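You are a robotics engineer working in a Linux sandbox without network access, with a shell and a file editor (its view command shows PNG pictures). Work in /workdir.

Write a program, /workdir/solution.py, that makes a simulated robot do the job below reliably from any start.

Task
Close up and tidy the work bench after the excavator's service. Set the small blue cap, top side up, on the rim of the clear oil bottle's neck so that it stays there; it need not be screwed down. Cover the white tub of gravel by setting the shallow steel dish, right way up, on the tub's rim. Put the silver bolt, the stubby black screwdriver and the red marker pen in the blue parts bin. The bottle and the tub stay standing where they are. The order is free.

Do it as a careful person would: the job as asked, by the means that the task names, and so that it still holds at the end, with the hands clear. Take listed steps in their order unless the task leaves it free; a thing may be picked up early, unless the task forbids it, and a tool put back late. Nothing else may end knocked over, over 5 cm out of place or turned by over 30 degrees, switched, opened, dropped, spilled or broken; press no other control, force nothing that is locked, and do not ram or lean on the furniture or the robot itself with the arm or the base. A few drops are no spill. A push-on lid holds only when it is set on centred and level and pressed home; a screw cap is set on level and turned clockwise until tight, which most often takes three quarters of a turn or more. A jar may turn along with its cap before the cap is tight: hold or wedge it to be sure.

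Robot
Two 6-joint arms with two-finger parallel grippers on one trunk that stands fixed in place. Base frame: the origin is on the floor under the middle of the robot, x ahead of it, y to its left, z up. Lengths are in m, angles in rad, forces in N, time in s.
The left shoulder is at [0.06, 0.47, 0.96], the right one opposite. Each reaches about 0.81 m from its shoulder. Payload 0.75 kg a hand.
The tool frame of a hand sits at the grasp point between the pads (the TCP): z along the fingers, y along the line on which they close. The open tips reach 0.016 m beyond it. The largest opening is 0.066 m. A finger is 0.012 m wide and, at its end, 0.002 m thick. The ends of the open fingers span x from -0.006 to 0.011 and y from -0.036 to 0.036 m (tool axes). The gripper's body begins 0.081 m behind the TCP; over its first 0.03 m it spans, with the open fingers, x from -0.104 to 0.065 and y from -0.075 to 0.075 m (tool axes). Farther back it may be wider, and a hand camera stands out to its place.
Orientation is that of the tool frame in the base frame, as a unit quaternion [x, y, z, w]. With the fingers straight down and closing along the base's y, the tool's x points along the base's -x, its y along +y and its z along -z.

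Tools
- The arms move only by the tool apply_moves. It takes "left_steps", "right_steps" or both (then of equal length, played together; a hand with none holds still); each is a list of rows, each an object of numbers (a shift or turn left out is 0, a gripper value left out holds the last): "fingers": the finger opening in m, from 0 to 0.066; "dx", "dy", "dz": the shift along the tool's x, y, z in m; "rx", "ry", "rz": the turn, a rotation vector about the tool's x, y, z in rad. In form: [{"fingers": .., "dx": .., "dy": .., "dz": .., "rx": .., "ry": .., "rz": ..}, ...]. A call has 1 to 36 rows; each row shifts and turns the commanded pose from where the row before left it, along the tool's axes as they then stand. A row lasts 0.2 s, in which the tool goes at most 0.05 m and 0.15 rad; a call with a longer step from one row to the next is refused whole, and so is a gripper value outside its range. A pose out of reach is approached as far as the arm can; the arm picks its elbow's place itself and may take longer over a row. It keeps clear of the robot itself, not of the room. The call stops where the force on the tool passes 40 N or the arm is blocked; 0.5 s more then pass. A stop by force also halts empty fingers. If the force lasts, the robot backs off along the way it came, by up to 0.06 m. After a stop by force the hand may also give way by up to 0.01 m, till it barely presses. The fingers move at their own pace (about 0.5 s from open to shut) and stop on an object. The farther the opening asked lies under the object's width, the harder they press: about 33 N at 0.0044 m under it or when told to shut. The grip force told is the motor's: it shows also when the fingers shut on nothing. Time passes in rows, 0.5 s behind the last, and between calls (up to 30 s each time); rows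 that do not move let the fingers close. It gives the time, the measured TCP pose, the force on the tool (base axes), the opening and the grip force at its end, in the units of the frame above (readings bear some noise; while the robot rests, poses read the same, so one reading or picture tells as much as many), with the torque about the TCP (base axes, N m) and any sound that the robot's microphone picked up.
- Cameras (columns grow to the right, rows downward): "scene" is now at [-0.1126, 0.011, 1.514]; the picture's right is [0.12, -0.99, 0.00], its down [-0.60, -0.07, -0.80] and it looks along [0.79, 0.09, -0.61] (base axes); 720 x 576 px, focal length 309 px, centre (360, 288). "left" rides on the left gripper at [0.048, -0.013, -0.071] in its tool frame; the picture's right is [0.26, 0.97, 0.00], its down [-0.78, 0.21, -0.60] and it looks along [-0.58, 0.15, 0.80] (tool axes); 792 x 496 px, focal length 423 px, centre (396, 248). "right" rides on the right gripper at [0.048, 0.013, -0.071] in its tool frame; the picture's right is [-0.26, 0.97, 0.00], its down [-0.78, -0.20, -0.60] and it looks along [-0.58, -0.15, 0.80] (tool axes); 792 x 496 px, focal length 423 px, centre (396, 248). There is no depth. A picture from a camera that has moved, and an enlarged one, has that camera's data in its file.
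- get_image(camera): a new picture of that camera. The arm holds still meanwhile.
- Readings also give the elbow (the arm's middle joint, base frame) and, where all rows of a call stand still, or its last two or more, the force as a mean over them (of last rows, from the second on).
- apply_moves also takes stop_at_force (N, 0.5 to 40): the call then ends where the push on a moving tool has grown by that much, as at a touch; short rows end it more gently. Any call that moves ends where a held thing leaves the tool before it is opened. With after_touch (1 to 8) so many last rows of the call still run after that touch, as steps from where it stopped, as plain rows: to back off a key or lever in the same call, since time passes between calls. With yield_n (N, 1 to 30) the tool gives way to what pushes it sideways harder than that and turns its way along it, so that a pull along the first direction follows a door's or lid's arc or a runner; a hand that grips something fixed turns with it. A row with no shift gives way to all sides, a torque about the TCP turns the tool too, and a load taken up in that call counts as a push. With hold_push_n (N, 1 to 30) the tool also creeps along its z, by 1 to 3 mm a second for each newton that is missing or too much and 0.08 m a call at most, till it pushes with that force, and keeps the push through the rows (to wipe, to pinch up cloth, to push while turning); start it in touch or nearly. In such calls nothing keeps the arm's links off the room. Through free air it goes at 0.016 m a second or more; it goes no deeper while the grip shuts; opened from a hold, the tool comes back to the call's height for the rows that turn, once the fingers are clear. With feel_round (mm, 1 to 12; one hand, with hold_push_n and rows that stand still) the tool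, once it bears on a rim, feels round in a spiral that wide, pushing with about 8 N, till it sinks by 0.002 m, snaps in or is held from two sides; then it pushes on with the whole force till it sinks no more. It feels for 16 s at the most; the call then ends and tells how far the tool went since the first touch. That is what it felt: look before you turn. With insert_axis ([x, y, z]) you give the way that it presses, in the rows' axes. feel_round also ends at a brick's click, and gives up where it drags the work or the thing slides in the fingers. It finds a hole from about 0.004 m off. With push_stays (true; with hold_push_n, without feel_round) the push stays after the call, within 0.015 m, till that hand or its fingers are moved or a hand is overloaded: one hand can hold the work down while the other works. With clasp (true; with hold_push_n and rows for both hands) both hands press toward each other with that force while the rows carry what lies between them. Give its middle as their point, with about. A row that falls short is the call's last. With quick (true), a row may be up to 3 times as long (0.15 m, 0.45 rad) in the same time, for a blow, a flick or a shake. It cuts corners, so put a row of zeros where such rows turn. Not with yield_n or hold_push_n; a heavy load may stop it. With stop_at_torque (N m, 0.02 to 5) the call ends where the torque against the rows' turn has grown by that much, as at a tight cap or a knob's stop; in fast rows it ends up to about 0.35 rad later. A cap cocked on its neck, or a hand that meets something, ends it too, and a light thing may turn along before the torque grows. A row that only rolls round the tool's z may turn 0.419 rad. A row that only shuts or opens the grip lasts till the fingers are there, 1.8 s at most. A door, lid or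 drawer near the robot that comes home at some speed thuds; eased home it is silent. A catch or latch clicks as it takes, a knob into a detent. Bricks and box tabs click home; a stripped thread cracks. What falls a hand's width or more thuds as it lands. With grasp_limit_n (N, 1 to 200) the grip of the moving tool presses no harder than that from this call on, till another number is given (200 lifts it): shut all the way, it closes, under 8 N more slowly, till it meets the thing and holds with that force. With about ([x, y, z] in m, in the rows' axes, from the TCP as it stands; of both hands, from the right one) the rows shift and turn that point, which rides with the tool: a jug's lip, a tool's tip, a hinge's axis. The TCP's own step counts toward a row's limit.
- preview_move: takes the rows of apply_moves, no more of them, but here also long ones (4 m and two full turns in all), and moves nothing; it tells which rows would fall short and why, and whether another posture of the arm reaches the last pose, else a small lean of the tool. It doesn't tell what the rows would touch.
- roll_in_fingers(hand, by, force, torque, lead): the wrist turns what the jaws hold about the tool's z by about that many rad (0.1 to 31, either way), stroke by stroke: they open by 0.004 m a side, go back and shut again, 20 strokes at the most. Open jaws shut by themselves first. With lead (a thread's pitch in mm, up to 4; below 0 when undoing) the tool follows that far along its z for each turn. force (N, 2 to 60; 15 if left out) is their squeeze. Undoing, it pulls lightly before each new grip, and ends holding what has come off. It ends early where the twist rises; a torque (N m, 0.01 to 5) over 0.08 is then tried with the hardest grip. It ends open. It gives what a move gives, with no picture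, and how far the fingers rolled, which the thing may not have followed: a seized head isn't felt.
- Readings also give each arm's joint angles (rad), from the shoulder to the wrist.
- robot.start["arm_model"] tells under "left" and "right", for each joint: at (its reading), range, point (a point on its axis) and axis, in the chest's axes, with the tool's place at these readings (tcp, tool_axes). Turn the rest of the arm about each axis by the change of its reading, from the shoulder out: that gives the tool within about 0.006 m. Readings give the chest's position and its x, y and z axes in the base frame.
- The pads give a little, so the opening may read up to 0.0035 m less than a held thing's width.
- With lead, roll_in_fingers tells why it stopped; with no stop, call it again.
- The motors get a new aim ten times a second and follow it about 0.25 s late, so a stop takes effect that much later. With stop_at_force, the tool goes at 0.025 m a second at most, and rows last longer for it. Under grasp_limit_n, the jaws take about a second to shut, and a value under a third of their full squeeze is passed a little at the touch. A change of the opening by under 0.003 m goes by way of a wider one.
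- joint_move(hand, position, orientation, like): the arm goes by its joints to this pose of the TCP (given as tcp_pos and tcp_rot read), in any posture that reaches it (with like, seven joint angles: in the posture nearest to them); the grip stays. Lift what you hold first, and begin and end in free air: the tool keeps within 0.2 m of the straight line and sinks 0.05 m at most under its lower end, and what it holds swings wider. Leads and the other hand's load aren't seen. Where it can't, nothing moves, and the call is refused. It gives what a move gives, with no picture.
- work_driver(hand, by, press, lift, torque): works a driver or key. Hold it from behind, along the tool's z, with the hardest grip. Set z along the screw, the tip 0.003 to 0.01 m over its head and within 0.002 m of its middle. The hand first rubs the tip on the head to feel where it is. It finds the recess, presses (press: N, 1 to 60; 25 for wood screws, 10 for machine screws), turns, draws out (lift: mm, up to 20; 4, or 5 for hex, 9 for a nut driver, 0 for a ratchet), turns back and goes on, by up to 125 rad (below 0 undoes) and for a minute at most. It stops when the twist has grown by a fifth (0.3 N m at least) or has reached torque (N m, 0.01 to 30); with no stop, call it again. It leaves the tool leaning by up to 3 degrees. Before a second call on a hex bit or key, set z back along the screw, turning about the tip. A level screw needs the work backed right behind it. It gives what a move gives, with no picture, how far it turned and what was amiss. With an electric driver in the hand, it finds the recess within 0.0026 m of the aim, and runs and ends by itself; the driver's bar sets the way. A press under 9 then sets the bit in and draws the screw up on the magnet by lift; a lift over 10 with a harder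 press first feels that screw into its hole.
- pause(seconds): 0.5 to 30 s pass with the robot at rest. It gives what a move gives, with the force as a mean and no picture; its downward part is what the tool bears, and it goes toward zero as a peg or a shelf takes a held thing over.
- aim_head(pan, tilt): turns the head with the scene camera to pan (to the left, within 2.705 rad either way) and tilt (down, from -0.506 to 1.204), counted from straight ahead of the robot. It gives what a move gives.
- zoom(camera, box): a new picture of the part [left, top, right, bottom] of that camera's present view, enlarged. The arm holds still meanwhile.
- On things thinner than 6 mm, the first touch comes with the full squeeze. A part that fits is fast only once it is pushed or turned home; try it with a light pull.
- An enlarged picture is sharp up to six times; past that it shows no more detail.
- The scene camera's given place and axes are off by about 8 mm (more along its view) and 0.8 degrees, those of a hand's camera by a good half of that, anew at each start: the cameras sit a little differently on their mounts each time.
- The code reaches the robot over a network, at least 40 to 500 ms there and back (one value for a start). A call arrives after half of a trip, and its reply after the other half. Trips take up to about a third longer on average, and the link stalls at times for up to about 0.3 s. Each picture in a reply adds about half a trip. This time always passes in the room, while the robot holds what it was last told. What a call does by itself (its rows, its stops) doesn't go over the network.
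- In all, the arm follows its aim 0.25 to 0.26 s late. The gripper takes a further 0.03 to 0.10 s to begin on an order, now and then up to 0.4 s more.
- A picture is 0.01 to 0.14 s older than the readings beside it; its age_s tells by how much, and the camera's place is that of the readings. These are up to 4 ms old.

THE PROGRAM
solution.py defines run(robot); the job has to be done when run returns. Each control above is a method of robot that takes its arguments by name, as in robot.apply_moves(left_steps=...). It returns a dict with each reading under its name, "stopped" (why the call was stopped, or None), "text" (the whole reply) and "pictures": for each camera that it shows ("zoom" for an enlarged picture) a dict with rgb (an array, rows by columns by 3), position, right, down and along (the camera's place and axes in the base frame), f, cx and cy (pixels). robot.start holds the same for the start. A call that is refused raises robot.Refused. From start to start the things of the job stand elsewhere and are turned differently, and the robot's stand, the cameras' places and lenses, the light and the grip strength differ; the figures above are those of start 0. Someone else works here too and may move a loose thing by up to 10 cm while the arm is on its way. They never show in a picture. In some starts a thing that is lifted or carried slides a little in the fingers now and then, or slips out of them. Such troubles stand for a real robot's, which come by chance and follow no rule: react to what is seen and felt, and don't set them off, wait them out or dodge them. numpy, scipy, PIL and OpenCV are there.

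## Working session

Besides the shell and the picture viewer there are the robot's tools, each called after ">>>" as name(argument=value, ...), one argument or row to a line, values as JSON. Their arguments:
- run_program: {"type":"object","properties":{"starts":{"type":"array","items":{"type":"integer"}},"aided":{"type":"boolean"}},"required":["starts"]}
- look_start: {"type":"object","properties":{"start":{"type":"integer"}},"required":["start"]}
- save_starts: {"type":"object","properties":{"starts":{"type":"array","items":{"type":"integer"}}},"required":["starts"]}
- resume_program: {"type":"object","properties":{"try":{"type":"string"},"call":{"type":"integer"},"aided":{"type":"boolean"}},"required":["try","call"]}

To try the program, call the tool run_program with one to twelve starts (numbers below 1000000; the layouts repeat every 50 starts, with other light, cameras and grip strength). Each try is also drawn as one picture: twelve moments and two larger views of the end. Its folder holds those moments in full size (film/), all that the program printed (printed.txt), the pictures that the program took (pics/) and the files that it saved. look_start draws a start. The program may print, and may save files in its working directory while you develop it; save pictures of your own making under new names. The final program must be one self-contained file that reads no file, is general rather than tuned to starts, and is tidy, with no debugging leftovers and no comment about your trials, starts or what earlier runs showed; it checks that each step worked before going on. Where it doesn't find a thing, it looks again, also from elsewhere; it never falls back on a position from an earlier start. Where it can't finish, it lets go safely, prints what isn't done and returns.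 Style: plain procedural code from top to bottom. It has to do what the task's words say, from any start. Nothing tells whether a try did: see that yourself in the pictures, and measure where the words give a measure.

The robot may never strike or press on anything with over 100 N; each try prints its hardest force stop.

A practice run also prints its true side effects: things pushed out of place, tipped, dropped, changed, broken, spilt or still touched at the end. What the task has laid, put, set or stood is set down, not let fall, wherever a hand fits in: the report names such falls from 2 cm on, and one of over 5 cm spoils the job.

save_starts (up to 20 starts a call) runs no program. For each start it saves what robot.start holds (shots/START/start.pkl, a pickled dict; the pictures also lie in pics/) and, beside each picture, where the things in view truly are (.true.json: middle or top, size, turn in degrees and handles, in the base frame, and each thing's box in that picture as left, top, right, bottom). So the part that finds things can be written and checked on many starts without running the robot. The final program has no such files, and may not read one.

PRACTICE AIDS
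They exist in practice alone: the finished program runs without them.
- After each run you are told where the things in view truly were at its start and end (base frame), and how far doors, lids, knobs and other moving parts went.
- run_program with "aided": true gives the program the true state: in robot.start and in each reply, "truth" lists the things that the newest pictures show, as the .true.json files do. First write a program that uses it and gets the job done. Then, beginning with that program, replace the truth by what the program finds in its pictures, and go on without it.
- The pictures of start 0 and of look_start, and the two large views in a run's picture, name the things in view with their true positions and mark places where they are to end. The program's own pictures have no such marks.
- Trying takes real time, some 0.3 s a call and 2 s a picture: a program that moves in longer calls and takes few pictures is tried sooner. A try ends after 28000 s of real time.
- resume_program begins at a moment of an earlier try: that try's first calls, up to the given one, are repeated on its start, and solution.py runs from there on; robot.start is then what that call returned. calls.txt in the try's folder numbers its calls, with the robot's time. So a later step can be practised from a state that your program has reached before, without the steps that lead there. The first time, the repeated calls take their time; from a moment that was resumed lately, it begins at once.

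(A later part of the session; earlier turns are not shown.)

View /tmp/bA.png

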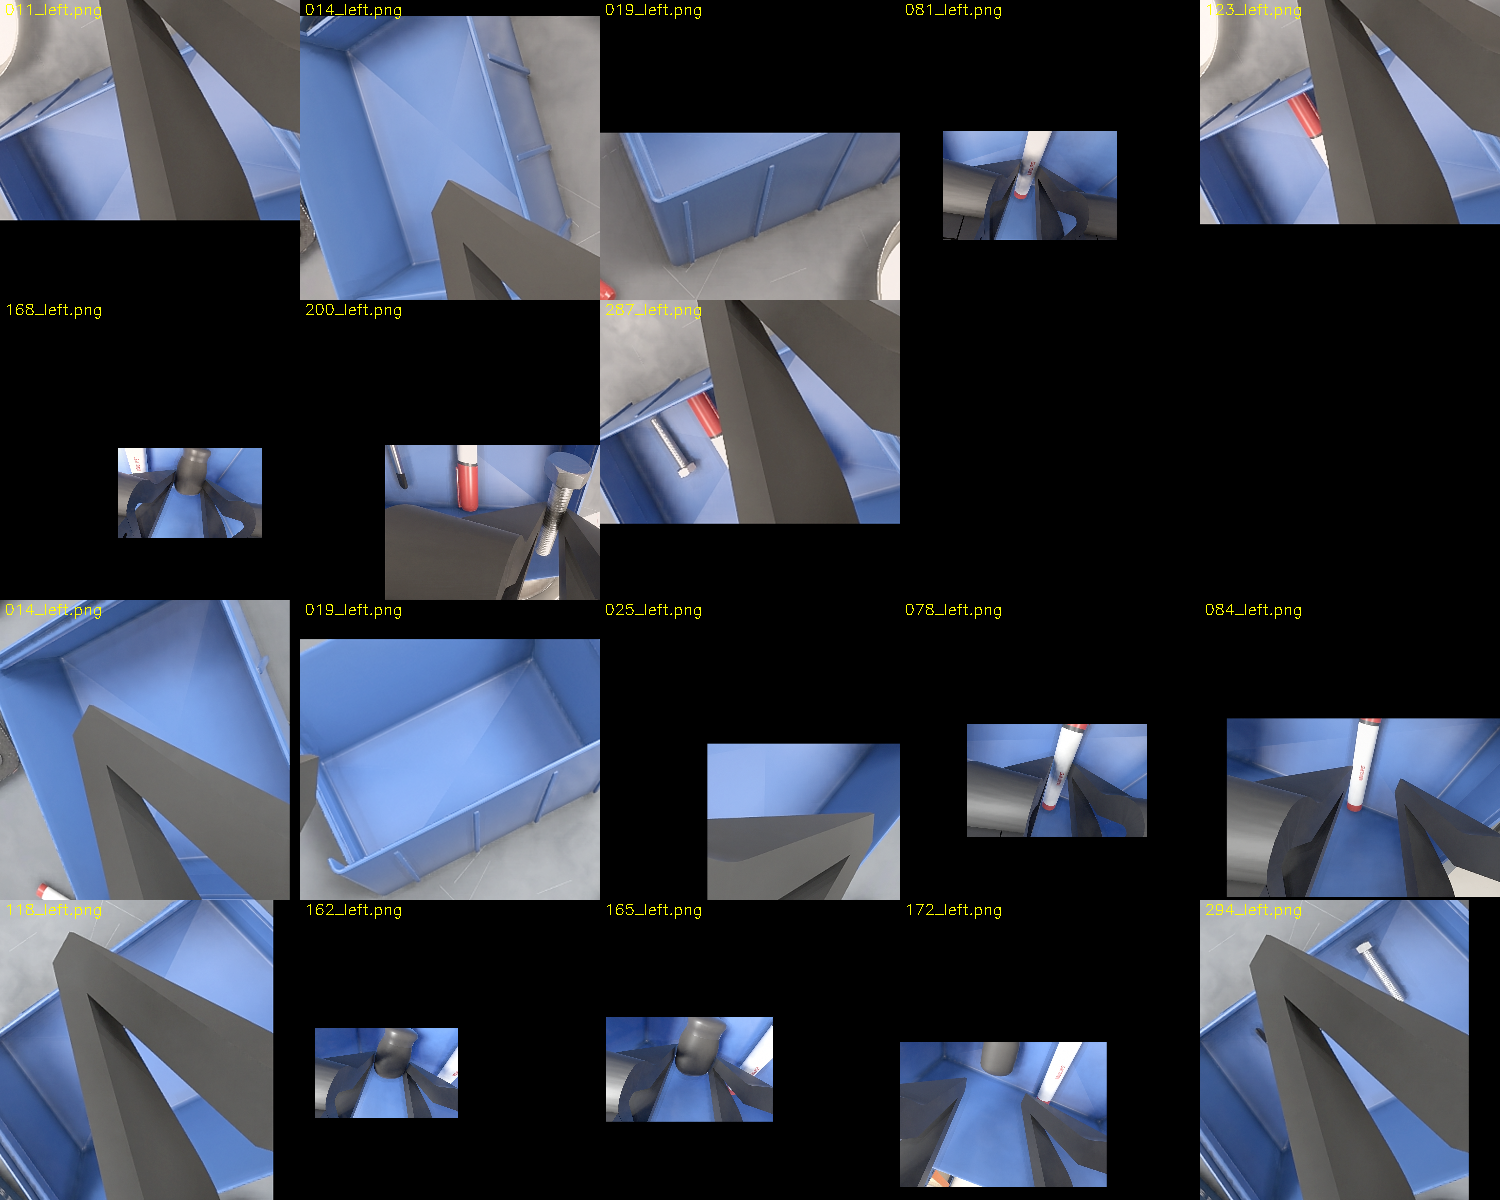

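View /tmp/bB.png

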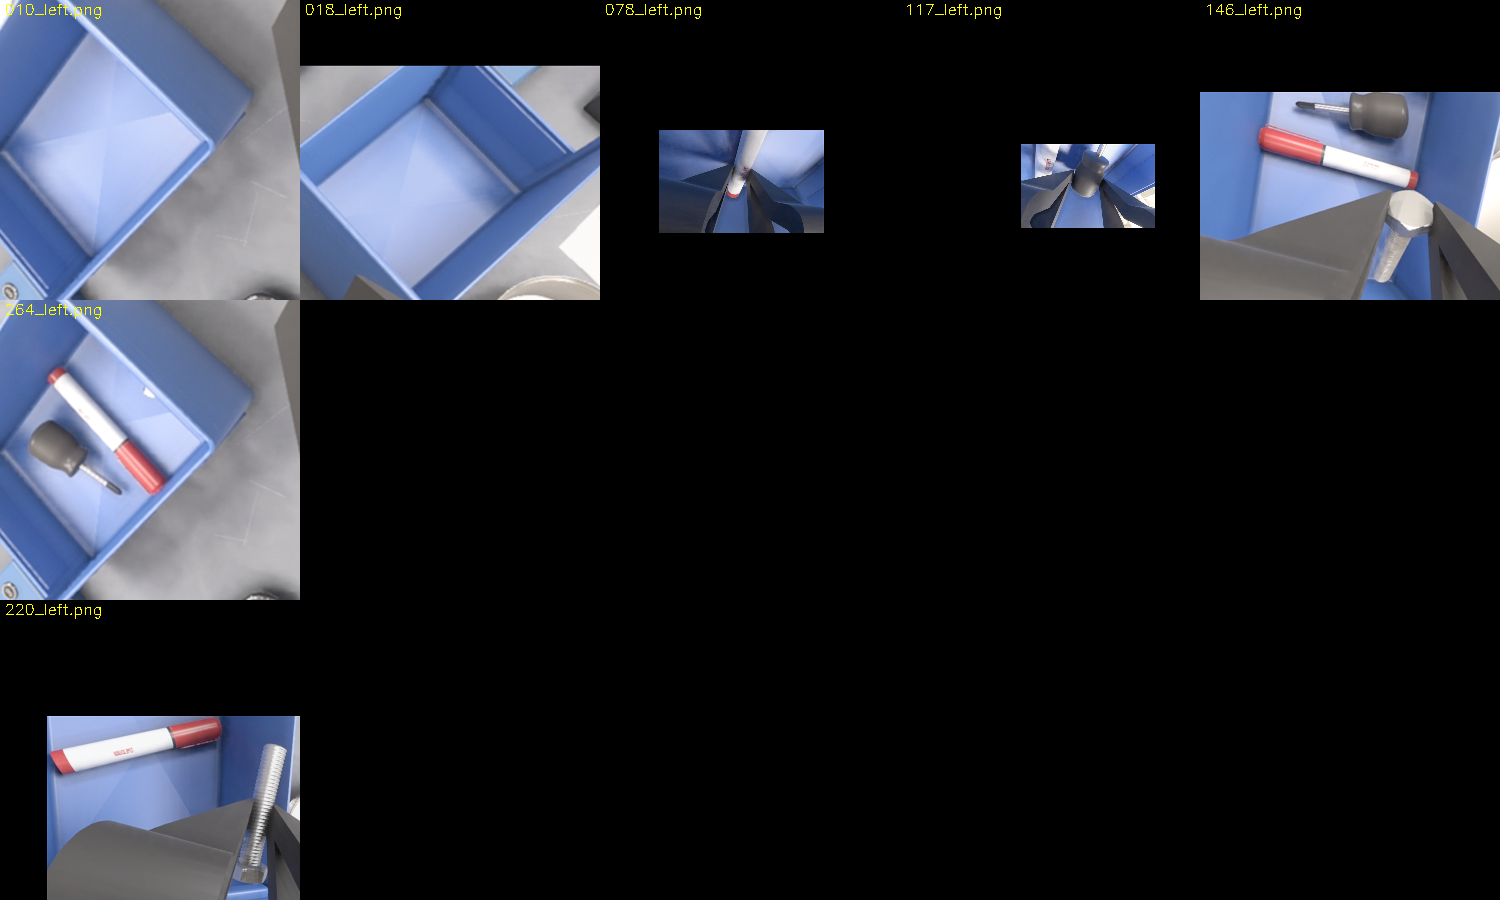

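```bash
cd /workdir; python -m py_compile solution.py && echo compiles; for d in runs/054_*; do cmp -s solution.py $d/solution.py || echo "differs $d"; done; grep -nE "open\(|pickle|truth|imwrite|imread|np\.load|np\.save|sleep|start ?[0-9]|trial|debug" solution.py; grep -n "^import\|^from\|print(" solution.py; for d in runs/054_*; do echo "$d: $(cat $d/printed.txt | tr '\n' '|')"; done; grep -n "left the tool" runs/054_start1008/calls.txt runs/054_start1018/calls.txt | cut -c1-220; sed -n 1,25p solution.py; rm -rf __pycache__
```

```text
compiles
1182:        trial = values + random.uniform(0.2, 0.9, (crowd, 1)) * (leader - values + a - b)
1183:        trial = np.where(random.random(values.shape) < 0.85, np.clip(trial, -1, 1), values)
1184:        trial_costs = cost_of(terms_of(trial))
1185:        better = trial_costs < costs
1186:        values[better], costs[better] = trial[better], trial_costs[better]
5:from itertools import product
6:from types import SimpleNamespace
8:import cv2
9:import numpy as np
10:from scipy import ndimage
11:from scipy.optimize import least_squares
12:from scipy.spatial import ConvexHull
13:from scipy.spatial.transform import Rotation
1546:        print(f"Setback: {setback}.")
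1635:            print(f"Not done: the {name} is not {'in' if base == 'bin' else 'on'} the {base}.")
runs/054_start1003: Setback: the bolt is not in the fingers.|
runs/054_start1008: Setback: the left arm was stopped: stopped in row 9 (left hand): the held thing left the tool; the commanded pose is now the measured one.|
runs/054_start1013: 
runs/054_start1018: Setback: the left arm was stopped: stopped in row 11 (left hand): the held thing left the tool; the commanded pose is now the measured one.|
runs/054_start1023: 
runs/054_start1028: Setback: the cap did not stay where it was put.|
runs/054_start1033: 
runs/054_start1038: Setback: the marker has to be gripped in another way.|
runs/054_start1043: 
runs/054_start1048: 
"""Close up and tidy the work bench: cap on the bottle, dish on the tub, small things in the bin.

Poses are 4 x 4 matrices in the base frame; most helpers also take whole arrays of them.
"""
from itertools import product
from types import SimpleNamespace

import cv2
import numpy as np
from scipy import ndimage
from scipy.optimize import least_squares
from scipy.spatial import ConvexHull
from scipy.spatial.transform import Rotation

X, Y, Z = 0, 1, 2
HANDS = ("left", "right")
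BENCH = 0.9
BENCH_SPAN = ((0.15, 0.85), (-0.75, 0.75))


class Setback(Exception):
    """A step did not go as planned; the text says how."""


# ---------------------------------------------------------------- geometry
```

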